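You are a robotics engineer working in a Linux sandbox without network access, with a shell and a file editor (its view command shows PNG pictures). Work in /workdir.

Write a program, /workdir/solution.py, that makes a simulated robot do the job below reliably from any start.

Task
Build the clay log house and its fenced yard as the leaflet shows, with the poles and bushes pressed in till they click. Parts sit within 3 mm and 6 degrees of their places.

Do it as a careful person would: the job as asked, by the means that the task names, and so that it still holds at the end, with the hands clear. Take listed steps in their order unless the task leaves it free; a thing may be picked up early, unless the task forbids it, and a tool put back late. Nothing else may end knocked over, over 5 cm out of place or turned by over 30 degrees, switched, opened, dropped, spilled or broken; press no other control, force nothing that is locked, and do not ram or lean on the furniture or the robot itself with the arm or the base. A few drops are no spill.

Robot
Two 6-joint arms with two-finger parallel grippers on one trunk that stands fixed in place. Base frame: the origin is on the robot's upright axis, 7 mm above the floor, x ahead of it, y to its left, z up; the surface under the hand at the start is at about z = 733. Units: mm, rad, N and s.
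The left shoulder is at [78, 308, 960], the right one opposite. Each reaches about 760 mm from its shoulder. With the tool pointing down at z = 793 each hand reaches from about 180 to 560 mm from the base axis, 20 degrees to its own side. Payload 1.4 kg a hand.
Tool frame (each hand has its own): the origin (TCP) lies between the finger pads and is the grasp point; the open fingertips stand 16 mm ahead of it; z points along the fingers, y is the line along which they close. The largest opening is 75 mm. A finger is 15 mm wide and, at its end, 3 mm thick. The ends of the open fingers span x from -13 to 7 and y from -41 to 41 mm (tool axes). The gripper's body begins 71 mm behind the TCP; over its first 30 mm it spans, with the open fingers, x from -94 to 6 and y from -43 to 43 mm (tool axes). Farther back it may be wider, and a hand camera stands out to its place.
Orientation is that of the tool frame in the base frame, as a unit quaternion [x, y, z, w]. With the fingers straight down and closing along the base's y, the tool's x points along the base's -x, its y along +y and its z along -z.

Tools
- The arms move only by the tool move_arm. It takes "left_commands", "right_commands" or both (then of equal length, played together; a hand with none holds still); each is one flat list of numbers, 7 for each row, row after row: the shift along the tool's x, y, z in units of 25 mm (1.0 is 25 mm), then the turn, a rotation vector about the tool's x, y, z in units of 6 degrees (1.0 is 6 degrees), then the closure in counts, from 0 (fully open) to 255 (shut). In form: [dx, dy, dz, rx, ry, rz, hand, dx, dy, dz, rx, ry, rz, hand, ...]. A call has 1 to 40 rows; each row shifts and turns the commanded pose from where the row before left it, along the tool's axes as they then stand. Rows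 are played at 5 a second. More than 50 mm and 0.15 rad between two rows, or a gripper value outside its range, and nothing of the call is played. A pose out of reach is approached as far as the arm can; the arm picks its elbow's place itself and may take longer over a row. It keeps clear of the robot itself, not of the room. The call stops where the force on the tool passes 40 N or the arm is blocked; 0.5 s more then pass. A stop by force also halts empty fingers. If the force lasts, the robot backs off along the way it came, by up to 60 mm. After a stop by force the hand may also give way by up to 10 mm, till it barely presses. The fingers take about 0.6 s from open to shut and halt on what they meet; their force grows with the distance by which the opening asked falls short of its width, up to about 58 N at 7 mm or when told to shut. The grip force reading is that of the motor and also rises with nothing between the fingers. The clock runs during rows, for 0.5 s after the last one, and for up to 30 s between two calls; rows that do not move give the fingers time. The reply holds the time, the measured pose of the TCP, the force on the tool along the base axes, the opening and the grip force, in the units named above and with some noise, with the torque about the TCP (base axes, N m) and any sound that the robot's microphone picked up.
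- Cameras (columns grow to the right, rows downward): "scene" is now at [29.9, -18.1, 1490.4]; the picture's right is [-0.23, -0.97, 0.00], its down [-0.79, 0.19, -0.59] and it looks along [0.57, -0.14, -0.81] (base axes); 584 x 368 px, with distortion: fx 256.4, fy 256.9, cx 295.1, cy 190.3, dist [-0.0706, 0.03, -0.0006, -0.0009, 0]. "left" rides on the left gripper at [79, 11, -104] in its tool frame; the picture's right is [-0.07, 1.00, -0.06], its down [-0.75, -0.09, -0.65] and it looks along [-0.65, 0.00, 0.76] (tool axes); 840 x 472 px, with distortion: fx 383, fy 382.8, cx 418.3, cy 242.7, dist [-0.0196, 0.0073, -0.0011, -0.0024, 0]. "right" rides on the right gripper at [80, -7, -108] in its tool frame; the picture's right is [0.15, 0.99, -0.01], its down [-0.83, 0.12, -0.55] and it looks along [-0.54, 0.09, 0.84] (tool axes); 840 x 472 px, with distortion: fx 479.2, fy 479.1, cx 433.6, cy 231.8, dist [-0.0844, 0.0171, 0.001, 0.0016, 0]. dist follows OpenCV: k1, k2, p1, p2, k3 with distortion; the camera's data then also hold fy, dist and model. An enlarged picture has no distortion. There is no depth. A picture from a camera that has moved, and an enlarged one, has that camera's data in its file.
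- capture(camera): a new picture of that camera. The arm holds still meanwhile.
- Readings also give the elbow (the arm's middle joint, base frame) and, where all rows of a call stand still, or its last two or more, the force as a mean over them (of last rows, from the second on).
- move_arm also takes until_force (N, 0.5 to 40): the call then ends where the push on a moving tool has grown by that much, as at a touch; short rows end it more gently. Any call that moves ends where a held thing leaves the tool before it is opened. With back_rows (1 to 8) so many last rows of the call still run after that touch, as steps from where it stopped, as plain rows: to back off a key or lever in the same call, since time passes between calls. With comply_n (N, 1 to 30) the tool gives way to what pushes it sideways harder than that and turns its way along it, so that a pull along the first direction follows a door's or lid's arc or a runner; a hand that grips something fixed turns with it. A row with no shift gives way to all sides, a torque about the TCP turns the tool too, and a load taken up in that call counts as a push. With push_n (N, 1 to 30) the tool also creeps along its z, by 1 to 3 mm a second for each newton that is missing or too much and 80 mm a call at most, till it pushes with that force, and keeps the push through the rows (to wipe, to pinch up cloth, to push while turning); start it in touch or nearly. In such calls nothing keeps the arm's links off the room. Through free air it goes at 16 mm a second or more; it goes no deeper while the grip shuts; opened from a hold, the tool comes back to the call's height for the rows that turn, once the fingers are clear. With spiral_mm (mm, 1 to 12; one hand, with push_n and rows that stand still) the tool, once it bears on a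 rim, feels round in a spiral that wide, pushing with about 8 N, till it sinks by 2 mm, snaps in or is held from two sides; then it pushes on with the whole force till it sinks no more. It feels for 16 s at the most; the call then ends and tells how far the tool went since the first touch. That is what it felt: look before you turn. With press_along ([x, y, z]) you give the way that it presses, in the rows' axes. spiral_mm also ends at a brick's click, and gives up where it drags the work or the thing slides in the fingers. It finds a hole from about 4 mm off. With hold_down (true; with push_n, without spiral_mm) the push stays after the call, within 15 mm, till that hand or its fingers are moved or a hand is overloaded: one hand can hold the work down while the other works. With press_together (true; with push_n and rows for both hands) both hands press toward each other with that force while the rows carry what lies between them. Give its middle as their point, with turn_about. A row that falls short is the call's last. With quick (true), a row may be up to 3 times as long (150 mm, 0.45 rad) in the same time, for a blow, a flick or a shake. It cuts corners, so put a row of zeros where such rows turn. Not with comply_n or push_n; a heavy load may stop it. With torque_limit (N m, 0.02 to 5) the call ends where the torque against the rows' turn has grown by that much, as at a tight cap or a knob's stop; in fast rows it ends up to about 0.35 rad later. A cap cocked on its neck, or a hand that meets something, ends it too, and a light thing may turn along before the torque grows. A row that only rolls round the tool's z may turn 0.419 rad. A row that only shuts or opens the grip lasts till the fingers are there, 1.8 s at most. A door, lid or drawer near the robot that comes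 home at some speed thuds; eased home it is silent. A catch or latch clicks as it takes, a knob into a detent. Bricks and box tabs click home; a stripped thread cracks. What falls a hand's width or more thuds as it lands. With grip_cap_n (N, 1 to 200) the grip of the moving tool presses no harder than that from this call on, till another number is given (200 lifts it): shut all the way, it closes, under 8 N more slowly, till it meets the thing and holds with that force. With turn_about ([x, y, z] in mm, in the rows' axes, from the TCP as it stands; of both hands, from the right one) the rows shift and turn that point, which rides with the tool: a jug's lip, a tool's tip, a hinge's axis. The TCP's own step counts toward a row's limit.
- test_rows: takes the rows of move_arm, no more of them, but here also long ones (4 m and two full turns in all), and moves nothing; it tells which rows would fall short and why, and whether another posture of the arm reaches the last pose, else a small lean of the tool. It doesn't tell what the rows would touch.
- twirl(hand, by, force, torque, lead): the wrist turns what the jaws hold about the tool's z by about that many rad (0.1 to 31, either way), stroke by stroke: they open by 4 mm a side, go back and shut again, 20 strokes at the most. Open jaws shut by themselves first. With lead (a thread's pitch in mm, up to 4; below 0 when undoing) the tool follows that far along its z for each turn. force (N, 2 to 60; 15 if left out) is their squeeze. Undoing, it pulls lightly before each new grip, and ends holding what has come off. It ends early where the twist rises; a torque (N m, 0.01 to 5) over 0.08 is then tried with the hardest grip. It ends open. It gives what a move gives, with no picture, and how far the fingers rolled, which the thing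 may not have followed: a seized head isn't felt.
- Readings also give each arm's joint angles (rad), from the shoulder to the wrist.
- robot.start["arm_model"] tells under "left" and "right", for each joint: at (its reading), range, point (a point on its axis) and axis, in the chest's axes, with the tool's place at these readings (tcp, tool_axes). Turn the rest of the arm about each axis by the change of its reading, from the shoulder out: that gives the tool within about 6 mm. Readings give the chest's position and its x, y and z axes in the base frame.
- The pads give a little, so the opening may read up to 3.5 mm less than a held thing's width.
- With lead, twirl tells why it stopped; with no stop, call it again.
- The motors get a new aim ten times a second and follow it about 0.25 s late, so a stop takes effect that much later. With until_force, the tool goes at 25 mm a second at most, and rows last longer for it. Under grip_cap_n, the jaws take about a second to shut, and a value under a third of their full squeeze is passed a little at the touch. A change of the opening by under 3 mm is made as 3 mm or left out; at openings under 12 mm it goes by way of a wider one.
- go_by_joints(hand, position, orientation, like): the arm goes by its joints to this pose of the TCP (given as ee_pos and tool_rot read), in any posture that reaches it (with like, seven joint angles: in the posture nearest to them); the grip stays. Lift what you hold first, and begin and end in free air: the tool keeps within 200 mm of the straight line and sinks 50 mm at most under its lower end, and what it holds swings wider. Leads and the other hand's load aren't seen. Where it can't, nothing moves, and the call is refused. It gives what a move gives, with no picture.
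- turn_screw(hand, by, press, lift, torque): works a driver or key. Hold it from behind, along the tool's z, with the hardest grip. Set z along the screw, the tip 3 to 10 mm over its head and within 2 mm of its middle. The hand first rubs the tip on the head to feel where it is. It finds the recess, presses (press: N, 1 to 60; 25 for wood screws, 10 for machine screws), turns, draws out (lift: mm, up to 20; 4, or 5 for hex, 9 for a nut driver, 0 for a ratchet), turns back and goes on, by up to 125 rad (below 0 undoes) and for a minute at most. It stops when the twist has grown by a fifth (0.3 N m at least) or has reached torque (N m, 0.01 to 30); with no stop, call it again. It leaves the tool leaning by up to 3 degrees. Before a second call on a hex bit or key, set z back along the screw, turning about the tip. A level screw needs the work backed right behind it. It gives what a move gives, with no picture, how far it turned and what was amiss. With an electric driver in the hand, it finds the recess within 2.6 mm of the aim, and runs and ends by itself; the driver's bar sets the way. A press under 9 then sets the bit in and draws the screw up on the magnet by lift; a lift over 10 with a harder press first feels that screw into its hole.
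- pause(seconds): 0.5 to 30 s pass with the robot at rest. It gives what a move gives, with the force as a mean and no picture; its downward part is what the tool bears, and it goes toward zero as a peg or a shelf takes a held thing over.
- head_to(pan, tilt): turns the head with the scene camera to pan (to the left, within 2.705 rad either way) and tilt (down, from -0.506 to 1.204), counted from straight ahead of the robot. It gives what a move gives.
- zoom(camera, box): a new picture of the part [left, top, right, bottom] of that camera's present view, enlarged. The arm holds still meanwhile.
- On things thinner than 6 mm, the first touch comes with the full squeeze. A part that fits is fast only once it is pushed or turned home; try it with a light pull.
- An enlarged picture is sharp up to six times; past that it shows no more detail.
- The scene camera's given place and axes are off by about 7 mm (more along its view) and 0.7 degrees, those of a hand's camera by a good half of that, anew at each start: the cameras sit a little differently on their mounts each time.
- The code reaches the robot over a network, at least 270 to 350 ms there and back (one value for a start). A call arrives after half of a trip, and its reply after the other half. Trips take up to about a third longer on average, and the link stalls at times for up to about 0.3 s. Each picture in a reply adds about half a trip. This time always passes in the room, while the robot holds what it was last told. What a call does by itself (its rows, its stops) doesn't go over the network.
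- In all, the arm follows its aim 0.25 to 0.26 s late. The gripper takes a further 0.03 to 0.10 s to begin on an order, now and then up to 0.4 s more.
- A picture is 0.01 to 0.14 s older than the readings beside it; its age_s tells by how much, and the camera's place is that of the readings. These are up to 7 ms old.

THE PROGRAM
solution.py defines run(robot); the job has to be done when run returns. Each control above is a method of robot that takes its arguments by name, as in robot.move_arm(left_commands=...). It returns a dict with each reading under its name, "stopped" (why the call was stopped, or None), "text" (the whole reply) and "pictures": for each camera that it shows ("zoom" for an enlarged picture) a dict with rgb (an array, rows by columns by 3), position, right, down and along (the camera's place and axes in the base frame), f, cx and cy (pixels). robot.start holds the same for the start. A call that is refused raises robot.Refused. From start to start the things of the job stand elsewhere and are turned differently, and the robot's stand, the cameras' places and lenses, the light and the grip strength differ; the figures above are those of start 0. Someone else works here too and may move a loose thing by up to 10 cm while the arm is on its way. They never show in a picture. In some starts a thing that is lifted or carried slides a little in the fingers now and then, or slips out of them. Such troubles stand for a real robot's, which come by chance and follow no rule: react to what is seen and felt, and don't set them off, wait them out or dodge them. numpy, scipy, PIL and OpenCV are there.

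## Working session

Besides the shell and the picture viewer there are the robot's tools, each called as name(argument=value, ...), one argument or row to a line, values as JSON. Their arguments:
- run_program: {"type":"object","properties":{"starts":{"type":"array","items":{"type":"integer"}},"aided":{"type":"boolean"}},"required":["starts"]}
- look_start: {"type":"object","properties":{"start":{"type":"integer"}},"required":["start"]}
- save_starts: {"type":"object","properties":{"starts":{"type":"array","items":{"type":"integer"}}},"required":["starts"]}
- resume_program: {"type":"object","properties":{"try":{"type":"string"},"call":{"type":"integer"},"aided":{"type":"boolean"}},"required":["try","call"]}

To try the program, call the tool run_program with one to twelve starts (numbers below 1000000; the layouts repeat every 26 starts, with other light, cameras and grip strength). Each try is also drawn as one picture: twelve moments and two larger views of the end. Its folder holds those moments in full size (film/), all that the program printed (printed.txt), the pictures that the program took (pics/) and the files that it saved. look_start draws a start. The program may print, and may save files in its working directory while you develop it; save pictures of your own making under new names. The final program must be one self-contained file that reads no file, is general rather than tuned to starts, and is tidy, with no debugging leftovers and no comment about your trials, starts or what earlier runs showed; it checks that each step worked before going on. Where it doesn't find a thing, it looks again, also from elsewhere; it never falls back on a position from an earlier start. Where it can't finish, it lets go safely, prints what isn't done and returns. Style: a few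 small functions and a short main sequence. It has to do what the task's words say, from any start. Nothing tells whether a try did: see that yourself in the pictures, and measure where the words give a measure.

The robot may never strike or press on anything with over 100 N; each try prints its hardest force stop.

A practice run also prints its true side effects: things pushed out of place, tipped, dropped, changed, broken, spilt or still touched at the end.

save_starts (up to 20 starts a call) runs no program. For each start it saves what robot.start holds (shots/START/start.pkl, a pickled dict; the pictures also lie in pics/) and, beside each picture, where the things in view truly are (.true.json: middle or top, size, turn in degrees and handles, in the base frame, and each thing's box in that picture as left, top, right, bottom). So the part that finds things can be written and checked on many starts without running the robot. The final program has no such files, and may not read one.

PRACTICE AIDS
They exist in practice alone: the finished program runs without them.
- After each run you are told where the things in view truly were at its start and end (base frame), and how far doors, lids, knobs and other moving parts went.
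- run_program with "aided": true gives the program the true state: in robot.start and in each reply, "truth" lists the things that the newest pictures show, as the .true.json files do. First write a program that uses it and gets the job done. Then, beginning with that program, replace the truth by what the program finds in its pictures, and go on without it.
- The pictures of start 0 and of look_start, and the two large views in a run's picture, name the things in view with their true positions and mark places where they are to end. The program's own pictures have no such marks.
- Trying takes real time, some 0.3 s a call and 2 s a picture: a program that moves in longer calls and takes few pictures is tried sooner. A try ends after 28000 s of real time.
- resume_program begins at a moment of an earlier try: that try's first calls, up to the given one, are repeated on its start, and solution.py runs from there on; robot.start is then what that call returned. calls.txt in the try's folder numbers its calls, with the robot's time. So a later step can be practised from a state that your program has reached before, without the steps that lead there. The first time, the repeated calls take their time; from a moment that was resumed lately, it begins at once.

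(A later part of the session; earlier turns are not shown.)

```bash
cd /workdir && cat src/b_parts.py; cat src/i_fitting.py
```

```text
# ---------------------------------------------------------------- the parts
# A shape is a list of convex pieces, each given by its corner points. A part's x runs along it, its y through it
# and its z upward, from the middle of the face on which it sits.

def rod(start, end, radius, cap, flat=1.0):
    """A bar along x or z with rounded ends; flat narrows it across y."""
    start, end = np.array(start, float), np.array(end, float)
    along, angles = unit(end - start), np.radians(np.arange(0, 360, 22.5))
    ring = radius * (np.outer(np.cos(angles), (0, 1, 0)) + flat * np.outer(np.sin(angles), np.cross(along, (0, 1, 0))))
    return np.vstack([tip + sign * along * cap * inset + ring * (1 - cap / radius * lack)
                      for tip, sign in ((start, 1), (end, -1)) for inset, lack in ((0, 0.8), (0.3, 0.27), (0.85, 0))])


def block(xs, ys, zs):
    return np.array(list(product(xs, ys, zs)), float)


def prism(outline, half):
    return np.array([(x, y, z) for x, z in outline for y in (-half, half)], float)


def logs(start, end, *courses):
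    return [rod((start, 0, 9 * k + 4.5), (end, 0, 9 * k + 4.5), 5.5, 3.8, 0.85) for k in courses]


def peg(x, length):
    return rod((x, 0, -length), (x, 0, 2), 3, 1.8)


def fence(half, pickets):
    return ([rod((x, 0, 0), (x, 0, 31), 4.5, 3) for x in (-half, half)]
            + [rod((x, 0, 3.5), (x, 0, 27.5), 3.2, 2.8) for x in pickets]
            + [rod((-half, 0, z), (half, 0, z), 1.8, 1) for z in (10.5, 21.5)])


def gable_top():
    return ([prism([(side * 52, 27), (side * 5.5, 62.5), (side * 5.5, 27)], 5.1) for side in (-1, 1)]
            + [block((-6, 6), (-5, 5), (27, 56))])


def roof_slopes():
    outline = np.array([(60.6, 0), (63, 3.3), (0, 51), (0, 45.7)])
    return [prism(outline * (side, 1), 25)[:, [1, 0, 2]] for side in (-1, 1)]


def roof_moss():
    outline = np.array([(59, 6), (60.5, 8), (5, 49.5), (5, 46.5)])
    verges = [prism(outline * (side, 1), 2.5)[:, [1, 0, 2]] + (22.5, 0, 0) for side in (-1, 1)]
    return [np.vstack([block((-25, 25), (-6, 6), (48, 60)), block((-23, 23), (-4, 4), (62.3,))]), *verges]


def directions(count):
    """Unit vectors, spread evenly from straight up to straight down."""
    up, around = np.linspace(1, -1, count), 2.39996 * np.arange(count)
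    return np.c_[np.sqrt(1 - up ** 2) * np.cos(around), np.sqrt(1 - up ** 2) * np.sin(around), up]


def patch(x, y, half_x, half_y):
    return block((x - half_x, x + half_x), (y - half_y, y + half_y), (RACK_TOP,))


RACK_TOP, LAWN_THICKNESS = 14, 18
HALVES = {'lawn': (95, 100), 'wall rack': (140, 120), 'yard rack': (140, 120)}
BALL_MIDDLE = shift(z=10.8)
ROSES = np.array([apply(turn('z', 30 * k) @ turn('y', slope), (0, 0, 11.38))
                  for k, slope in enumerate([0] + [47.3, 88.6] * 6)])
SLOTS = list(product((-68, 68), (-87, -29, 29, 87)))
WALLS = ('lower side wall', 'window wall', 'plain end wall', 'doorway wall', 'gable')
SHAPES = {  # pieces by their stuff; later ones show in front of earlier ones
    'lower side wall': {'clay': logs(-43, 43, 0, 1, 2) + logs(-27, 27, 3)},
    'window wall': {'clay': logs(-43, 43, 0, 1) + logs(-27, 27, 2)},
    'plain end wall': {'clay': logs(-36, 36, 0, 1, 2) + logs(-52, 52, 3)},
    'doorway wall': {'clay': logs(-36, -11, 0, 1, 2) + logs(11, 36, 0, 1, 2) + logs(-52, 52, 3)},
    'gable': {'clay': logs(-36, 36, 0, 1) + logs(-52, 52, 2) + gable_top()},
    'door': {'dark': [block((-10, 10), (-3, 3), (-8, 26))]},
    'short fence': {'wood': [peg(-19, 8), peg(19, 8)], 'fence': fence(19, [0])},
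    'long fence': {'wood': [peg(-36, 8), peg(36, 8)], 'fence': fence(36, [-12, 12])},
    'pole': {'wood': [peg(0, 7)], 'dark': [rod((0, 0, 0), (0, 0, 42), 6, 2.5), rod((0, 0, 40), (0, 0, 60), 6, 4)],
             'fence': [rod((0, 0, 41.5), (0, 0, 48.5), 6.7, 1)]},
    'bush': {'wood': [peg(0, 7)], 'roses': [apply(BALL_MIDDLE, 11.7 * directions(200))]},
    'beam': {'timber': [rod((-47.5, 0, 5), (47.5, 0, 5), 5, 1)]},
    'roof half': {'tile': roof_slopes(), 'moss': roof_moss()},
    'wall rack': {'wood': [patch(0, 0, 140, 120)], 'dark': [patch(x, y, 53, 6.2) for x, y in SLOTS]},
    'yard rack': {'wood': [patch(0, 0, 140, 120)],
                  'dark': [patch(78.5, -37.5, 49, 3), patch(25.5, -91.5, 3, 3), patch(90.5, -91.5, 3, 3)]},
    'lawn': {'moss': [block((-95, 95), (-100, 100), (-LAWN_THICKNESS, 0))]},
    'dowel': {'wood': [rod((0, 0, 0), (0, 0, 60), 2, 2)]},
    'table': {'wood': [block((0, 1000), (-900, 900), (-300, 0))]},
    'trunk': {'dark': [block((-100, 165), (-415, 415), (700, 897))]},
    'neck': {'dark': [block((-100, 60), (-70, 70), (897, 1500))]},
    'room wall': {'paint': [block((-700, 700), (0, 500), (-500, 900))]},
}
SHAPES['upturned bush'] = dict(reversed(SHAPES['bush'].items()))
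TONES = {  # least and most redness and brightness, beside the lawn's
    'clay': ((0.7, -0.35), (1.3, 0)), 'fence': ((0.55, -0.2), (1.1, 0.3)), 'dark': ((0.45, -0.6), (1, -0.15)),
    'wood': ((0.35, -0.05), (0.75, 0.3)), 'tile': ((0.45, -0.3), (1, 0.1)), 'moss': ((-0.2, -0.2), (0.15, 0.1)),
    'timber': ((0.45, -0.08), (0.75, 0.3)), 'roses': ((0, -0.2), (1.1, 0.15))}
SEATS = {  # where parts stand in the racks
    'wall rack': [(WALLS, shift(x, y, 5)) for x, y in SLOTS],
    'yard rack': [((kind,), shift(x, y, RACK_TOP)) for kind, xs, y in (
        ('long fence', (-85, 20), 15.5), ('door', (108,), 15.5), ('short fence', (-102, -24.5), -39),
        ('pole', (-99, -44), -91.5)) for x in xs],
}


def pair(x, y, z=0, yaw=0):
    return [shift(side * x, y, z) @ turn('z', yaw) for side in (-1, 1)]


STEPS = [  # the leaflet's steps: each part with its place on the lawn
    [('lower side wall', place) for place in pair(42, 38, 0, 90)],
    [('door', shift(0, 5))],
    [('doorway wall', shift(0, 5)), ('plain end wall', shift(0, 71))],
    [('short fence', place) for place in pair(43, -86)] + [('long fence', place) for place in pair(82, -12, 0, 90)],
    [('bush', place) for place in pair(42, -48)] + [('pole', place) for place in pair(82, 84)],
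    [('window wall', place) for place in pair(42, 38, 36, 90)],
    [('gable', shift(0, y, 36)) for y in (5, 71)],
    [('beam', shift(0, 38, 92) @ turn('z', 90))],
    [('roof half', shift(0, 38 + side * 25.7, 57) @ turn('z', side * 90)) for side in (-1, 1)],
]
KIT = [kind for step in STEPS for kind, _ in step]
STANDING = {  # what stays up on a flat top, with the turns in which to look for it
    'roof half': range(0, 360, 8), **dict.fromkeys(WALLS, range(0, 180, 4)), 'beam': range(0, 180, 3), 'bush': [0]}
FALLEN = {  # the pitches and rolls in which a part comes to rest on a flat top
    **dict.fromkeys(KIT, ((0, 90),)), **dict.fromkeys(('door', *WALLS), ((0, 0), (0, 90))),
    'roof half': ((0, 0), (-90, 0), (90, 0), (0, -137), (0, 137)), 'pole': ((90, 0),), 'beam': ((0, 0),), 'bush': ((51, 0),)}


def ball_lying(tilt=51):
    """The pose of a bush on the ground; at the least tilt its peg touches too."""
    return shift(z=12) @ turn('y', tilt) @ inv(BALL_MIDDLE)


def pieces_of(kind, pose):
    return [apply(pose, piece) for pieces in SHAPES[kind].values() for piece in pieces]


@lru_cache(None)
def marks(kind):
    """Points spread over a part."""
    points = np.hstack([np.linspace(piece, piece.mean(0), 6) for piece in pieces_of(kind, np.eye(4))]).reshape(-1, 3)
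    chosen, distances = [], 1000 - points[:, 2]
    while distances.max() > 9:
        chosen.append(points[distances.argmax()])
        distances = np.minimum(distances, norm(points - chosen[-1], axis=1))
    return np.array(chosen)


def grounded(kind, pose):
    """The pose, shifted so that the part touches the ground with its middle over the origin."""
    return shift(*-apply(pose, marks(kind).mean(0))[:2], -np.vstack(pieces_of(kind, pose))[:, 2].min()) @ pose


def attitudes(kind, tilts, step):
    """Poses of a part on the ground at these pitches and rolls, turned all round."""
    rests = [grounded(kind, turn('y', pitch) @ turn('x', roll)) for pitch, roll in tilts]
    return [turn('z', yaw) @ rest for rest in rests for yaw in range(0, 360, 45 if kind == 'bush' else step)]


class Thing:
    misses = 0  # how often the fingers have shut on nothing where it seemed to be

    def __init__(self, kind, pose):
        self.kind, self.pose = kind, pose

    @property
    def pieces(self):
        return pieces_of(self.kind, self.pose)

    @property
    def points(self):
        return apply(self.pose, marks(self.kind))

    @property
    def middle(self):
        return self.points.mean(0)


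def all_pieces(things):
    return [piece for thing in things for piece in thing.pieces]


# ---------------------------------------------------------------- fitting parts

ENTRIES = {  # heights over the seat: where a part comes between others, where it has to be in line; its leading point
    'lower side wall': (60, 60, (0, 0, 0)), 'window wall': (24, 24, (0, 0, 0)), 'gable': (18, 6, (0, 0, 18)),
    'plain end wall': (33, 33, (0, 0, 27)), 'doorway wall': (33, 33, (0, 0, 27)), 'door': (8, 8, (10, 0, -8)),
    'short fence': (8, 8, (0, 0, -8)), 'long fence': (8, 8, (0, 0, -8)), 'pole': (7, 7, (0, 0, -7)),
    'bush': (7, 7, (0, 0, -7)), 'beam': (7, 6, (0, 0, 0)), 'roof half': (16, 6.5, (0, 0, 25))}
DOOR_CANT = shift(x=-3) @ turn('y', 14)  # the door's corner on the camera's side goes into the slot first


class Fitting:
    """One hand sets its load into a seat, while the other watches."""

    def __init__(self, hand, seat):
        self.hand, self.seat, self.kind = hand, seat, hand.load.kind
        self.stands = []  # from where the other hand has looked
        self.tip = turn('z', 180 * (hand.load.pose[0, 0] < 0)) @ shift(*ENTRIES[self.kind][2])

    def bad_grip(self, words):
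        """Notes that the part is not held as planned, so that it is taken anew."""
        self.hand.grip = self.hand.true_grip
        return Trouble(f'the {self.kind} {words}')

    def views(self, thing, anew):
        """More and more pictures of a thing: the hand's own, then the other's from one side after another."""
        hand, watcher, views = self.hand, self.hand.other, []
        for number, looker in enumerate((hand, watcher, watcher, watcher)):
            if number > (0 if anew else 1):
                watcher.face(thing(), [view.pose for view in views] + self.stands[-2:], LOW_VIEWS)
                self.stands.append(watcher.pose @ watcher.mount)
            view = looker.lawn_view(thing())
            if view:
                views.append(looker.screened(view, thing()))
            if view and views[1:] or number == 3 and len(views) == 1:
                yield views

    def sight(self, thing, spread, anew):
        """Where the part is, beside the lawn."""
        options = [(0, None)]
        for views in self.views(thing, anew):
            options.append(located(views, thing(), spread, self.hand.scene.lawn.pose[2, 3]))
            if options[-1][0] > 0.45:
                break
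        score, found = best_first(options)[0]
        if score < 0.2:
            raise Lost(f'the {self.kind} is not made out')
        return found.pose

    def measure(self):
        """Looks how the load lies in the fingers."""
        hand = self.hand
        spread = (3, 3, 4, 4, 4, 0.1) if self.kind in ROUND else (4, 1.5, 4, 1.5, 4, 1.5)
        if self.kind == 'bush':
            bush = Thing('bush', hand.pose @ hand.load.pose)
            bush = located([hand.close_up(bush)], bush, spread, 0)[1]
            hand.load.pose = inv(hand.pose) @ bush.pose
            hand.lawn_view(hand.held)
        else:
            pose = self.sight(lambda: hand.held, spread, True)
            hand.load.pose = inv(hand.tool) @ pose
        cost = awkwardness(hand, None, self.seat, hand.hold.grip, Obstacles(hand.scene.things, give=1))
        if cost == np.inf or self.kind in CLICKING and hand.true_grip.headroom < 1.3:
            raise self.bad_grip('has slid too far in the fingers')

    @property
    def height(self):
        return (self.hand.held.pose - self.seat)[2, 3]

    def press(self, leeway):
        """Pushes the load home; tells whether it got there."""
        hand = self.hand
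        if self.height > 12:
            hand.slide(hand.holding(shift(z=10) @ self.seat), 10)
            if self.height > 20:
                raise Trouble(f'something is in the way of the {self.kind}')
        for force in (10, 18, 26, 32, 37) if self.kind in CLICKING else (5, 10, 15):
            hand.slide(hand.holding(self.seat), 10, (0, 0, -force))
            DBG(' pushed', force, untwist(inv(self.seat) @ hand.held.pose), hand.reply[hand.name + '_wrist_force'], SOUND(hand.reply))
            if hand.clicks if self.kind in CLICKING else self.height < 1.8 + leeway - force / 8:
                return True
        return False

    def enter(self):
        """Feels whether the load has found its way in."""
        hand, depth = self.hand, ENTRIES[self.kind][1] - 4.5
        if self.kind == 'door':
            hand.slide(hand.holding(shift(z=5) @ self.seat), 5, 3 * (self.seat @ self.tip)[:3, 0] - (0, 0, 4))
        if self.height > depth:
            hand.slide(shift(z=-2) @ hand.pose, 5, (0, 0, -7))
            DBG(' probed', untwist(inv(self.seat) @ hand.held.pose), hand.reply[hand.name + '_wrist_force'])
        return self.height < depth

    def offset(self, attempt):
        """How far beside the seat to try: with a roof half away from the other one, with pegs and holes in a spiral."""
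        if self.kind == 'roof half':
            return self.seat[:3, 0] * min(0.5 + 0.7 * attempt, 3)
        return apply(turn('z', 137.5 * attempt), (0.5 * max(0, attempt - 2) ** 0.5, 0, 0)) * (self.kind != 'beam')

    def insert(self):
        """Comes down onto the seat again and again, each time corrected by how far it missed, till the part is in."""
        hand, tip, (clear, entry, _) = self.hand, self.tip, ENTRIES[self.kind]
        goal = shift(z=entry) @ self.seat @ tip @ (DOOR_CANT if self.kind == 'door' else np.eye(4))
        hand.travel(hand.holding(shift(z=clear - entry + 30) @ goal @ inv(tip)))
        self.measure()
        aim = shift(z=clear - entry + 5) @ goal
        hand.stroke(hand.holding(aim @ inv(tip)), 16)
        trim, balks = difference(aim, hand.held.pose @ tip), 0
        DBG(' trim', trim)
        for attempt in range(14):
            spot = shift(*self.offset(attempt)) @ goal
            trim[:2], hand.clicks = trim[:2].clip(-10, 10), 0
            hand.stroke(hand.holding(nudged(shift(z=-8) @ spot, trim) @ inv(tip)), clear - entry + 24)
            miss = difference(spot, hand.held.pose @ tip)
            DBG(' landed', untwist(inv(goal) @ hand.held.pose @ tip), hand.reply[hand.name + '_wrist_force'])
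            in_line = self.kind != 'beam' or abs(miss[:3] @ goal[:3, 0]) < 0.6 + attempt / 10
            entered = in_line and norm(miss[:2]) < 4 and self.enter()
            if entered and self.press(attempt / 12):
                return
            balks += bool(entered and self.kind in CLICKING or norm(miss[:2]) > 8)
            trim += miss * (0.7, 0.7, 0, 0, 0, 0.7)
            hand.slide(shift(z=max(5, clear + 12 - self.height)) @ hand.pose, 8)
            if balks == 4:
                break
            if attempt % 2:
                self.measure()
        raise self.bad_grip('does not go in')

    def release(self):
        """Lets go, and looks whether the part has stayed in its place, unless it has clicked in."""
        scene = self.hand.scene
        part = scene.latest = Thing(self.kind, self.seat)
        scene.parts.append(part)
        self.hand.let_go()
        for anew in (False, True):
            if self.kind not in CLICKING:
                part.pose = self.sight(lambda: part, (2, 2, 2, 2, 2, 2), anew)
            off = (part.middle - Thing(self.kind, self.seat).middle) @ self.seat[:3, :3]
            if norm(off * (1, 0.7, 1)) < 2.3 and norm(difference(part.pose, self.seat)[3:]) < 5:
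                return scene.parts.remove(part)
        raise Trouble(f'the {self.kind} has not stayed in its place')
```

```bash
cd /workdir && cat src/e_arm.py; ls runs | tail -20; cat tools/all.sh; cat dev/t61.py; cat tools/d.sh
```

```text
# ---------------------------------------------------------------- the arms

UPPER_ARM, FOREARM, FOREARM_BEND, WRIST = 264, 252.24, 0.2402, 74
HAND, CAMERA = shift(44, 0, 166.3), (85, 0, -115)
JOINT_LOW = np.array([-2.58, -1.53, 0.3, -1.53, 0.04, -2.05])
JOINT_HIGH = np.array([3.0, 2.05, 3.05, 1.53, 3.1, 2.05])
STIFFNESS = np.array([80e3, 80e3, 80e3, 10e3, 10e3, 10e3])  # N mm / rad
LAG = np.array([0.005, 0.013, 0.006, 0.006, 0.010, 0.007])  # by which friction holds the joints back
RUN_UP = np.array([0.012, 0, 0.012, 0.025, 0.025, 0.025])  # which gets them all moving
PLAY = np.array([0.0015, 0.004, 0.002, 0.008, 0.008, 0.005])  # within which it is of no use to correct them


class Arm:
    """One arm with its gripper and camera. Poses and angles are the true ones unless they are called read."""

    def __init__(self, robot, name):
        self.robot, self.name = robot, name
        self.side = 1 if name == 'right' else -1
        self.shoulder = self.read_shoulder = np.array([60, -300 * self.side, 960.0])
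        self.offsets = np.zeros(6)
        self.opening, self.clicks = 75, 0
        self.note(robot.start)
        self.command = self.read
        camera = as_view(robot.start['pictures'][name])
        self.lens = camera.lens
        self.mount = self.read_mount = inv(self.read) @ camera.pose

    def links(self, angles):
        """The shoulder, the elbow and the two wrist joints."""
        slopes = np.cumsum(angles[1:4]) - [0, FOREARM_BEND, 0]
        steps = np.c_[np.sin(slopes), np.zeros(3), np.cos(slopes)] * [[UPPER_ARM], [FOREARM], [WRIST]]
        swing = turn('z', np.degrees(self.side * angles[0]))
        return self.shoulder + apply(swing, np.cumsum([(20, 0, 0), *steps], 0))

    def forward(self, angles):
        swing, *pitches, lean, roll = np.degrees(angles)
        wrist = shift(*self.links(angles)[-1]) @ turn('z', self.side * swing) @ turn('y', sum(pitches))
        return wrist @ turn('x', self.side * (lean - 90)) @ turn('z', self.side * roll) @ HAND

    def inverse(self, pose):
        """The joint angles for a pose; one that is too far off is drawn in at its height."""
        x, y, z = apply(pose, -HAND[:3, 3]) - self.shoulder
        axes = turn('z', -heading((x, y))) @ pose
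        pitch = np.arctan2(axes[0, 2], axes[2, 2]) % (2 * np.pi)
        up = np.clip(z - WRIST * np.cos(pitch), -500, 500)
        out = min(np.hypot(x, y) - 20 - WRIST * np.sin(pitch), np.sqrt(513 ** 2 - up ** 2))
        bend = np.arccos(max((out ** 2 + up ** 2 - UPPER_ARM ** 2 - FOREARM ** 2) / (2 * UPPER_ARM * FOREARM), -1))
        upper = np.arctan2(out, up) - np.arctan2(FOREARM * np.sin(bend), UPPER_ARM + FOREARM * np.cos(bend))
        lean, roll = -np.arcsin(np.clip(axes[1, 2], -1, 1)), np.arctan2(axes[1, 0], axes[1, 1])
        return np.array([self.side * np.arctan2(y, x), upper, bend + FOREARM_BEND,
                         pitch - upper - bend - FOREARM_BEND, np.pi / 2 + self.side * lean, self.side * roll])

    def camera_room(self, angles):
        """How far the camera stays from the upper arm."""
        upper_arm = np.linspace(*self.links(angles)[:2], 9)
        return norm(upper_arm - apply(self.forward(angles), CAMERA), axis=1).min() - 85

    def slack(self, pose):
        """How many mm a pose lies within the arm's reach; a joint's limit counts like a lever of 200 mm."""
        angles = self.inverse(pose)
        links = self.links(angles)
        stretch = 506 - norm(links[2] - links[0]) - norm(links[3] - apply(pose, -HAND[:3, 3]))
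        least = min(stretch, 200 * (np.minimum(angles - JOINT_LOW, JOINT_HIGH - angles).min() - 0.08))
        return least if least < 0 else min(least, self.camera_room(angles))

    def jacobian(self, angles, held=np.eye(4)):
        """How a pose that rides with the tool is nudged by each joint."""
        here = self.forward(angles) @ held
        return np.array([difference(self.forward(angles + step) @ held, here) for step in 1e-5 * np.eye(6)]).T / 1e-5

    def adjust(self, errors):
        """Takes on the errors of the six joints (degrees), of the camera's mount (a twist) and of the shoulder."""
        self.offsets, self.mount = np.radians(errors[:6]), self.read_mount @ twist(errors[6:12])
        change = self.read_shoulder + errors[12:] - self.shoulder
        self.shoulder = self.shoulder + change
        self.read, self.command = shift(*change) @ self.read, shift(*change) @ self.command

    def note(self, reply):
        self.reply = reply
        self.clicks += 'snap' in reply.get('text', '')
        self.read = self.forward(np.delete(reply[self.name + '_joint angles'], 2))
        self.read[:3, 3] = reply[self.name + '_ee_pos'] + self.shoulder - self.read_shoulder
        self.width = reply[self.name + '_grip_width']

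    @property
    def angles(self):
        return self.inverse(self.read) + self.offsets

    @property
    def pose(self):
        return self.forward(self.angles)

    @property
    def aim(self):
        """The joint angles last commanded."""
        return self.inverse(self.command) + self.offsets

    def jump(self, angles):
        """Goes quickly by the joints through free air."""
        target = self.forward(angles - self.offsets)
        position = target[:3, 3] - self.shoulder + self.read_shoulder
        try:
            self.note(self.robot.go_by_joints(hand=self.name, position=position.tolist(),
                                              orientation=Rotation.from_matrix(target[:3, :3]).as_quat().tolist(),
                                              like=np.insert(angles - self.offsets, 2, 0).tolist()))
            self.command = target
        except self.robot.Refused:
            self.play([angles])
        self.heed()

    def heed(self):
        if self.reply['stopped'] or 'out of reach' in self.reply['text']:
            self.command = self.read
            raise Trouble(self.reply['stopped']) if self.reply['stopped'] else Stuck(f'the {self.name} arm falls short')

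    def play(self, path, **options):
        """Goes through a list of joint angles, one row each, or more where a step is too long for one."""
        rows = []
        for last, angles in zip([self.aim, *path], path):
            for count in range(2, 200):
                poses = [self.forward(between - self.offsets) for between in np.linspace(last, angles, count)[1:]]
                steps = np.array([untwist(inv(a) @ b) for a, b in zip([self.command, *poses], poses)])
                if norm(steps[:, :3], axis=1).max() < 48 and norm(steps[:, 3:], axis=1).max() < 8.4:
                    break
            rows += [[*step[:3] / 25, *step[3:] / 6, round(255 * (1 - self.opening / 75))] for step in steps]
            self.command = poses[-1]
        for first in range(0, len(rows), 40):
            commands = {self.name + '_commands': np.ravel(rows[first:first + 40]).tolist()}
            self.note(self.robot.move_arm(**commands, **options))
            self.heed()

    def leading(self, angles):
        """The command that takes the joints to these angles against their friction."""
        way = np.sign(angles - self.angles)
        lead = way * np.clip((self.aim - self.angles) * way, LAG, 3 * LAG)
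        return np.where(abs(angles - self.angles) > PLAY, angles + lead, self.aim)

    def straining(self, angles, force):
        """What has to be added to the command for the soft joints to exert a force."""
        return np.array(force) @ self.jacobian(angles, shift(z=12))[:3] / STIFFNESS

    def line(self, start, goal, step, force=(0, 0, 0)):
        """Commands for a straight way, so many mm a row, at whose end the tool exerts a force."""
        change = difference(goal, start)
        shares = np.linspace(0, 1, int(max(norm(change) / step, norm(force) / 5)) + 2)
        path = np.array([self.inverse(nudged(start, change * share)) for share in shares])
        lead = LAG * np.clip(np.diff(path, axis=0) * len(path) / 0.01, -1, 1)
        return list(path[1:] + lead + np.outer(shares[1:], self.straining(path[-1], force)))

    def slide(self, goal, step=15, force=(0, 0, 0)):
        self.play(self.line(self.pose, goal, step, force))

    def settle(self, goal, within):
        """Corrects the tool's pose till it is within so many mm and degrees."""
        for _ in range(3):
            if (abs(difference(goal, self.pose)) > within).any():
                self.play([self.leading(self.inverse(goal))])

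    def stroke(self, goal, length):
        """Comes straight down to a pose, always with the same run-up, so that the joints trail alike each time."""
        path = [self.inverse(shift(z=height) @ goal) for height in np.arange(0, length + 13, 4)[::-1]]
        run_up = RUN_UP * np.sign(path[0] - path[-1] + 1e-3)
        self.jump(path[0] + run_up)
        self.play([path[1] + run_up / 2, *path[3:]])

    def set_jaws(self, opening):
        """Takes the strain off the arm, then moves the fingers."""
        strain = abs(self.aim - self.angles).max()
        if strain > 0.03 or not self.opening:
            self.play(list(np.linspace(self.aim, self.angles, int(strain / 0.06) + 2)[1:]))
        self.opening = min(opening, 75)
        self.play([self.aim])

    def haul(self, way, force, most):
        """Drags or pushes something over the table, with the force that it turns out to need, up to the most."""
        start, way = self.pose, np.append(way, 0)
        force = force * unit(way)
        for share in [*np.linspace(0, 1, int(norm(way) / 25) + 2)[1:], 1]:
            goal = shift(*share * way) @ start
            angles = self.inverse(goal)
            self.play(list(np.linspace(self.aim, angles + self.straining(angles, force), 5)[1:]))
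            force = np.clip(force + 0.12 * difference(goal, self.pose)[:3], -most, most)

    def look(self, point, radius):
        """A new picture that shows so many mm round a point."""
        whole = View(None, self.lens, self.pose @ self.mount)
        view = enlarge(self.robot, self.name, whole, point, self.lens[1, 2] / radius / whole.scale(point))
        self.read = shift(*self.shoulder - self.read_shoulder) @ view.pose @ inv(self.read_mount)
        view.pose = self.pose @ self.mount
        return view

    def gazing(self, point, distance, bearing, dip, roll=0):
        """The tool's pose from which the camera sees a point beyond the fingers, along a bearing and downward."""
        camera = shift(*point) @ turn('z', bearing - 90) @ turn('x', -90 - dip) @ shift(z=-distance)
        return camera @ turn('z', 180 + roll) @ turn('x', -10) @ inv(self.mount)

    @property
    def parked(self):
        return shift(330, self.shoulder[1], 1190) @ turn('y', -48) @ DOWN

    def rise(self):
        self.jump(self.inverse(self.parked))


# ---------------------------------------------------------------- calibration

FINGERTIPS = np.array([(6.3, -39, 15.7), (6.3, 39, 15.7)])


def fingertip_rays(views, tool):
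    """The directions, in the camera's axes, of the tips of the open fingers, which alone are dull in all views."""
    light = np.max([blur(2.0 * view.rgb.max(2) - view.rgb.min(2), 1) for view in views], 0)
    view, rays = views[-1], []
    for tip, flank in zip(view.project(apply(tool, FINGERTIPS)), view.project(apply(tool, FINGERTIPS - (6, 0, 10)))):
        along = unit(tip - flank)
        offset = np.dstack(np.mgrid[:light.shape[0], :light.shape[1]][::-1]) - tip
        near = norm(offset, axis=2) < 0.17 * view.lens[0, 0]
        dark = near & (light < np.percentile(light[near], (2, 50)) @ (0.6, 0.4))
        labels = cv2.connectedComponents(dark.astype(np.uint8))[1]
        finger = offset[labels == np.bincount(labels[dark]).argmax()]
        front = (finger @ along).max()
        end = finger[finger @ along > front - 0.005 * view.lens[0, 0]].mean(0)
        rays.append(view.ray(tip + end + along * (front - end @ along)) @ view.pose[:3, :3])
    return np.array(rays)


def varied_postures(arm, point, count):
    """Postures, as unlike as may be, in which the arm looks at a point from high over the table's middle."""
    postures = []
    for x, y, z, roll in product((170, 250, 330, 410), (-30, 50, 130, 210, 290), (1000, 1070, 1140), (-60, -20, 20, 60)):
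        sight = point - (x, -arm.side * y, z)
        dip = np.degrees(np.arcsin(-unit(sight)[2]))
        pose = arm.gazing(point, norm(sight), heading(sight), dip, roll)
        angles = arm.inverse(pose)
        if dip > 35 and pose[2, 3] > 910 and arm.slack(pose) > 5 and abs(arm.links(angles)[:, 1]).max() < 340:
            postures.append(angles)
    chosen = [arm.aim]
    for _ in range(count):
        chosen.append(max(postures, key=lambda angles: norm((angles - chosen) * (2, 2, 1, 1, 1, 0.4), axis=1).min()))
    return sorted(chosen[1:], key=lambda angles: angles[5])


def sightings(arm, lawn):
    """Joint readings, each with the lawn's pose in the camera's frame, and the directions of the fingertips."""
    found, tips = [], []
    arm.adjust(np.zeros(15))
    for number, angles in enumerate(varied_postures(arm, lawn.pose[:3, 3], 9)):
        arm.jump(angles)
        view = arm.look(lawn.pose[:3, 3], 140)
        seen = lawn.seen_in(view)
        if seen is not None:
            found.append((arm.angles, inv(view.pose) @ seen))
        if number % 3 == 2:
            tips.append(arm.look(apply(arm.pose, FINGERTIPS.mean(0)), 38))
    if len(found) < 4:
        raise Trouble(f'the {arm.name} camera does not make out the lawn')
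    rays = fingertip_rays(tips, arm.pose)
    arm.rise()
    return found, rays


def calibrate(arms, head, lawn):
    """Finds the errors of the joints' readings and of the cameras' places, with the lawn's true pose."""
    data = [sightings(arm, lawn) for arm in arms]
    by_head, level = lawn.pose, upright(lawn.pose)
    seen = lawn.seen_in(head.look(by_head[:3, 3], 5.5))
    if seen is None or norm(difference(seen, by_head)) > 3:
        raise Lost('the lawn has moved')

    def misfits(values):
        lawn.pose = level @ shift(*values[30:33]) @ turn('z', values[33])
        out = [values[30:] / (10, 10, 10, 0.8)]
        for arm, (found, rays), errors in zip(arms, data, values[:30].reshape(2, 15)):
            arm.adjust(errors)
            out.append(errors / np.repeat((3, 6, 0.3, 8, 1.5), (6, 3, 3, 2, 1)))
            out.append((unit(apply(inv(arm.mount), FINGERTIPS)) - rays).ravel() / 0.002)
            out += [difference(arm.forward(angles + arm.offsets), lawn.pose @ inv(arm.mount @ seen))
                    / np.repeat((1, 0.2), 3) for angles, seen in found]
        return np.concatenate(out)

    rough = least_squares(misfits, np.zeros(34), loss='soft_l1', f_scale=3, ftol=1e-3).x
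    misfits(least_squares(misfits, rough, loss='cauchy', f_scale=3, ftol=1e-4).x)
    head.correction = lawn.pose @ inv(by_head)

050_start79
050_start81
050_start82
050_start85
050_start89
050_start91
050_start92
050_start97
051_start104
051_start107
051_start108
051_start115
051_start117
051_start118
051_start20
051_start21
051_start22
051_start23
051_start24
051_start25
export OMP_NUM_THREADS=1 OPENBLAS_NUM_THREADS=1; cd /workdir
(python3 dev/t10.py $1 0 1 2 3 4 5 6 7 8 9 > /tmp/s0.txt 2>&1 &  python3 dev/t10.py $1 10 11 12 13 14 15 16 17 18 19 > /tmp/s1.txt 2>&1; wait); cat /tmp/s0.txt /tmp/s1.txt | grep -v "looking again"
exec(open('/workdir/dev/ck.py').read())
def nxt(sc):
    kind,place=list(chain(*STEPS))[len(sc.built)]; return kind,turns_of(kind,sc.lawn.pose@place)
for a in sys.argv[1:]:
    run,n=a.split(':'); sc,hands=ck(run,int(n)); kind,seats=nxt(sc); t0=time.time()
    try:
        h=next_move(sc,hands,kind,seats); print(a,kind,'->',h.part.kind,h.arm.name,round(h.cost,1),h.grip.width,None if h.pose is None else untwist(h.pose).round(),'tool z',(h.part.pose@h.grip.pose)[:3,2].round(2))
    except Trouble as t: print(a,t)
    print('  %.0fs'%(time.time()-t0)); t0=time.time()
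    p=next(p for p in sc.parts if p.kind==kind); N=cheapest_first(nudges(sc,hands,p)); print('  nudges',len(N),[(round(c,1),w.round()) for c,h,w in N[:1]],'%.0fs'%(time.time()-t0))
# d.sh RUN [fromcall] [tocall]
grep -vE "\]  (lawn|trim|rack|seated) |arrangement \[\]|^cal|^ -?[0-9]" /workdir/runs/$1/dbg.txt | awk -v a=${2:-0} -v b=${3:-99999} '/^\[/{n=substr($1,2)+0} n>=a&&n<=b' | grep -vE "loose .* False 0\.[3-9]" | sed -E 's/ +/ /g; s/\[ /[/g; s/ [0-9]+s\]/]/; s/\. / /g' | cut -c1-${W:-190}
```

save_starts(
  starts=[20,21,22,23,24,25],
)

```text
shots/20: start.pkl, pics/000_scene.true.json, pics/000_right.true.json, pics/000_left.true.json
shots/21: start.pkl, pics/000_scene.true.json, pics/000_right.true.json, pics/000_left.true.json
shots/22: start.pkl, pics/000_scene.true.json, pics/000_right.true.json, pics/000_left.true.json
shots/23: start.pkl, pics/000_scene.true.json, pics/000_right.true.json, pics/000_left.true.json
shots/24: start.pkl, pics/000_scene.true.json, pics/000_right.true.json, pics/000_left.true.json
shots/25: start.pkl, pics/000_scene.true.json, pics/000_right.true.json, pics/000_left.true.json
```

```bash
cd /workdir && cat dev/t10.py dev/ck.py; wc -l dev/mock.py; cat dev/mock.py; for s in 22 23; do echo == $s; W=170 tools/d.sh 051_start$s | grep -vE "landed|probed|pushed|located|gripped" | tail -32; ls runs/051_start$s | grep -E "^ck|^s" | tr '\n' ' '; done
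```

```text
exec(open('/workdir/dev/mock.py').read())
if sys.argv[1]=='f': fast()
for s in map(int,sys.argv[2:]):
    t=time.time(); OUT.clear(); NC.clear(); sc,hands=mock(s); RESTORE=lambda r:(sc,hands)
    try: run(None)
    except Trouble as e: OUT.append('FAIL '+str(e)+' '+'<'.join(f.name for f in traceback.extract_tb(e.__traceback__)[:3:-1])); pickle.dump(([dict(kind=p.kind,pose=p.pose) for p in [sc.lawn]+sc.racks+sc.parts],sc.built),open(f'/tmp/fail{s}.pkl','wb'))
    print(s,' '.join(OUT),len(sc.built),f'{time.time()-t:.0f}s',dict(NC) if sys.argv[1]!='f' else '',flush=True)
# load a checkpoint offline: sc,hands=ck('034_start0',724)
exec(open('/workdir/dev/env.py').read())
class Spy: pass
def DBG(*a): print(*a) if VERB else 0
VERB=0
def LOCATED(*a): pass
def SOUGHT(*a): pass
def ck(run,n):
    class U(pickle.Unpickler):
        def persistent_load(s,k): return None if k=='robot' else globals()[k]
    return U(open(f'/workdir/runs/{run}/ck{n}.pkl','rb')).load()
def log(run): return pickle.load(open(f'/workdir/runs/{run}/log.pkl','rb'))['replies']
46 dev/mock.py
exec(open('/workdir/dev/env.py').read())
import traceback
OUT=[]
def DBG(*a):
    if a[0]=='===== pass': OUT.append('pass:'+a[1])
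    if a[0]=='===== push': OUT.append(f'push:{a[1][:4]}{a[2].astype(int).tolist()}'.replace(' ',''))
    elif a[0]=='===== drag': OUT.append(f'{a[1][:4]}/{a[4][:3]}{a[5].astype(int).tolist()}'.replace(' ',''))
def SOUND(r): return ''
def CKPT(*a): pass
def LOCATED(*a): pass
def TROUBLE(t): OUT.append('TROUBLE '+str(t))
NC=Counter(); RESUME=1; TRIES=3; STATE={}
def _jump(self,angles):
    NC['jump']+=1
    if ((angles<JOINT_LOW)|(angles>JOINT_HIGH)).any(): print('LIMIT',angles)
    self.read=self.command=self.forward(angles)
def _play(self,path,**o):
    NC['play']+=1; NC['rows']+=len(path); self.read=self.command=self.forward(path[-1]); self.width=max(self.opening,getattr(self,'want',0)); self.clicks=1
def _look(self,point,radius):
    NC['look']+=1; return View(np.zeros((475,840,3),np.uint8),self.lens,self.pose@self.mount)
Arm.jump=_jump; Arm.play=_play; Arm.look=_look; Arm.straining=lambda s,a,f:np.zeros(6); LAG=LAG*0+1e-6
_g=Hand.grasp
def g(self,thing,grip,*a): self.want=grip.width; return _g(self,thing,grip,*a)
Hand.grasp=g
_ld=Hand.lay_down
def ld(self,pose): OUT.append(f'lay:{self.load.kind[:5]}{pose[:2,3].astype(int).tolist()}'.replace(' ','')); _ld(self,pose); self.scene.parts[-1].known=1
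Hand.lay_down=ld
def located(views,part,*a):
    if part.kind=='bush' and len(views)>1 and not hasattr(part,'known'): part.known=1; return 1,Thing('bush',shift(*(part.pose@BALL_MIDDLE)[:3,3]-(0,0,12))@turn('z',RS.uniform(0,360))@ball_lying())
    return 1,Thing(part.kind,part.pose)
Scene.survey=lambda s,*a:None
def look_again(*a): pass
Scene.track=lambda s,b:None
def mock(s):
    global RS; RS=np.random.RandomState(s)
    sc=mkscene(s); hands=sc.hands=mkarms(s); sc.lawn.seen_in=lambda v:sc.lawn.pose; sc.homes={r.kind:r.pose for r in sc.racks+[sc.lawn]}
    for h,o in zip(hands,hands[::-1]): h.rise(); h.scene,h.other=sc,o
    return sc,hands
def fast():
    def tr(self,*goals): self.read=self.command=goals[0]
    Hand.travel=tr
    def ex(self,part,grip):
        self.scene.latest=part
        if part.kind=='bush' and not hasattr(part,'known'): part.known=1; part.pose=shift(*(part.pose@BALL_MIDDLE)[:3,3]-(0,0,12))@turn('z',RS.uniform(0,360))@ball_lying()
    Hand.examine=ex
    Fitting.insert=lambda s:s.hand.travel(s.hand.holding(s.seat)); Fitting.release=lambda s:s.hand.let_go()
== 22
[377] loose bush False 0.05 [477.1 -105.7 763.7]
[377] loose bush True 0.08 [261.3 6.2 767 ]
[377] surveyed; missing ['bush'] wall [380 -13.9]
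[377] TROUBLE Stuck('no doorway wall can be brought to its place') next_move < <lambda> < fetch < place_part | 
ckpt 377
[381] sought #20 doorway wall 0.66 [686 176 747.9 -0.1 1.5 82.3] 
[396] loose bush False 0.21 [693.8 135.1 763.2]
[396] surveyed; missing [] wall [380 -13.9]
[396] TROUBLE Stuck('no doorway wall can be brought to its place') next_move < <lambda> < fetch < place_part | 
ckpt 396
[400] sought #21 doorway wall 0.69 [686.3 175.8 747.4 -1.8 0.4 -97.5] 
[415] loose bush False 0.15 [693.6 133.4 762.6]
[415] loose bush True 0.07 [261.8 6 766.1]
[415] surveyed; missing ['bush'] wall [380 -13.9]
[422] loose bush True 0.29 [365.2 4.9 764.9]
[428] TROUBLE Lost('the bush is not where it was') examine < fetch < place_part | 
ckpt 428
[433] sought #24 bush 0 [352.2 15 770.7 0 51 0 ] 
[435] sought #25 bush 0 [352.2 15 770.7 0 51 0 ] 
[450] loose bush False 0.06 [477 -105.9 763.6]
[450] loose bush True 0.07 [261.9 6.3 766.4]
[450] surveyed; missing ['bush'] wall [380 -13.9]
[457] loose bush True 0.28 [669.5 -474.4 764.4]
[458] TROUBLE Stuck('no doorway wall can be brought to its place') next_move < <lambda> < fetch < place_part | 
ckpt 458
[462] sought #26 doorway wall 0.67 [686.3 176 747.7 0.3 1.7 82.4] 
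[477] loose bush False 0.07 [678.5 143 762.8]
[477] loose bush True 0.08 [262.1 6.1 766 ]
[477] surveyed; missing ['bush'] wall [380 -13.9]
[484] loose bush True 0.27 [675.1 -480 766.7]
[485] TROUBLE Stuck('no doorway wall can be brought to its place') next_move < <lambda> < fetch < place_part | 
ckpt 485
ck149.pkl ck173.pkl ck201.pkl ck230.pkl ck252.pkl ck279.pkl ck377.pkl ck396.pkl ck428.pkl ck458.pkl ck485.pkl ck64.pkl s149.jpg s149.pkl s252.jpg s252.pkl s271.jpg s271.pkl s298.jpg s298.pkl s377.jpg s377.pkl s396.jpg s396.pkl s415.jpg s415.pkl s450.jpg s450.pkl s477.jpg s477.pkl s64.jpg s64.pkl solution.py == 23
[578] TROUBLE Stuck('no window wall can be brought to its place') next_move < <lambda> < fetch < place_part | 
ckpt 578
[584] sought #44 window wall 0.72 [680.9 274.4 739.1 -2.1 3.9 -97.8] 
[599] surveyed; missing [] wall [510 -8.6]
[599] TROUBLE Stuck('no window wall can be brought to its place') next_move < <lambda> < fetch < place_part | 
ckpt 599
[603] sought #45 window wall 0.81 [681.5 274.5 739.3 1.2 -0.2 82.1] 
[618] surveyed; missing [] wall [510 -8.6]
[618] ===== nudge window wall [-4.3 -24.6]
[634] sought #46 window wall 0.63 [680.7 235.1 740.7 -3.6 -3.9 83.4] 
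[634] TROUBLE Stuck('no window wall can be brought to its place') next_move < <lambda> < fetch < place_part | 
ckpt 634
[639] sought #47 window wall 0.65 [681.3 235.9 740.6 -3 -3.7 83.6] 
[654] surveyed; missing [] wall [510 -8.6]
[654] TROUBLE Stuck('no window wall can be brought to its place') next_move < <lambda> < fetch < place_part | 
ckpt 654
[658] sought #48 window wall 0.63 [681.4 235.7 740.1 -3.6 -4.3 83.6] 
[673] surveyed; missing [] wall [510 -8.6]
[673] TROUBLE Stuck('no window wall can be brought to its place') next_move < <lambda> < fetch < place_part | 
ckpt 673
[677] sought #49 window wall 0.74 [680.6 235.6 739.7 0.1 -0.6 84.4] 
[692] surveyed; missing [] wall [510 -8.6]
[692] TROUBLE Stuck('no window wall can be brought to its place') next_move < <lambda> < fetch < place_part | 
ckpt 692
[696] sought #50 window wall 0.66 [680.4 235.9 740.2 -0.4 -0.5 84.8] 
[711] surveyed; missing [] wall [510 -8.6]
[711] TROUBLE Stuck('no window wall can be brought to its place') next_move < <lambda> < fetch < place_part | 
ckpt 711
[715] sought #51 window wall 0.63 [680.2 236 740.2 -0.5 -1.1 84.8] 
[730] surveyed; missing [] wall [510 -8.6]
[730] TROUBLE Stuck('no window wall can be brought to its place') next_move < <lambda> < fetch < place_part | 
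ckpt 730
ck140.pkl ck171.pkl ck202.pkl ck239.pkl ck268.pkl ck296.pkl ck324.pkl ck355.pkl ck385.pkl ck429.pkl ck458.pkl ck484.pkl ck510.pkl ck539.pkl ck578.pkl ck599.pkl ck634.pkl ck64.pkl ck654.pkl ck673.pkl ck692.pkl ck711.pkl ck730.pkl s140.jpg s140.pkl s599.jpg s599.pkl s618.jpg s618.pkl s64.jpg s64.pkl s654.jpg s654.pkl s673.jpg s673.pkl s692.jpg s692.pkl s711.jpg s711.pkl s730.jpg s730.pkl solution.py 
```

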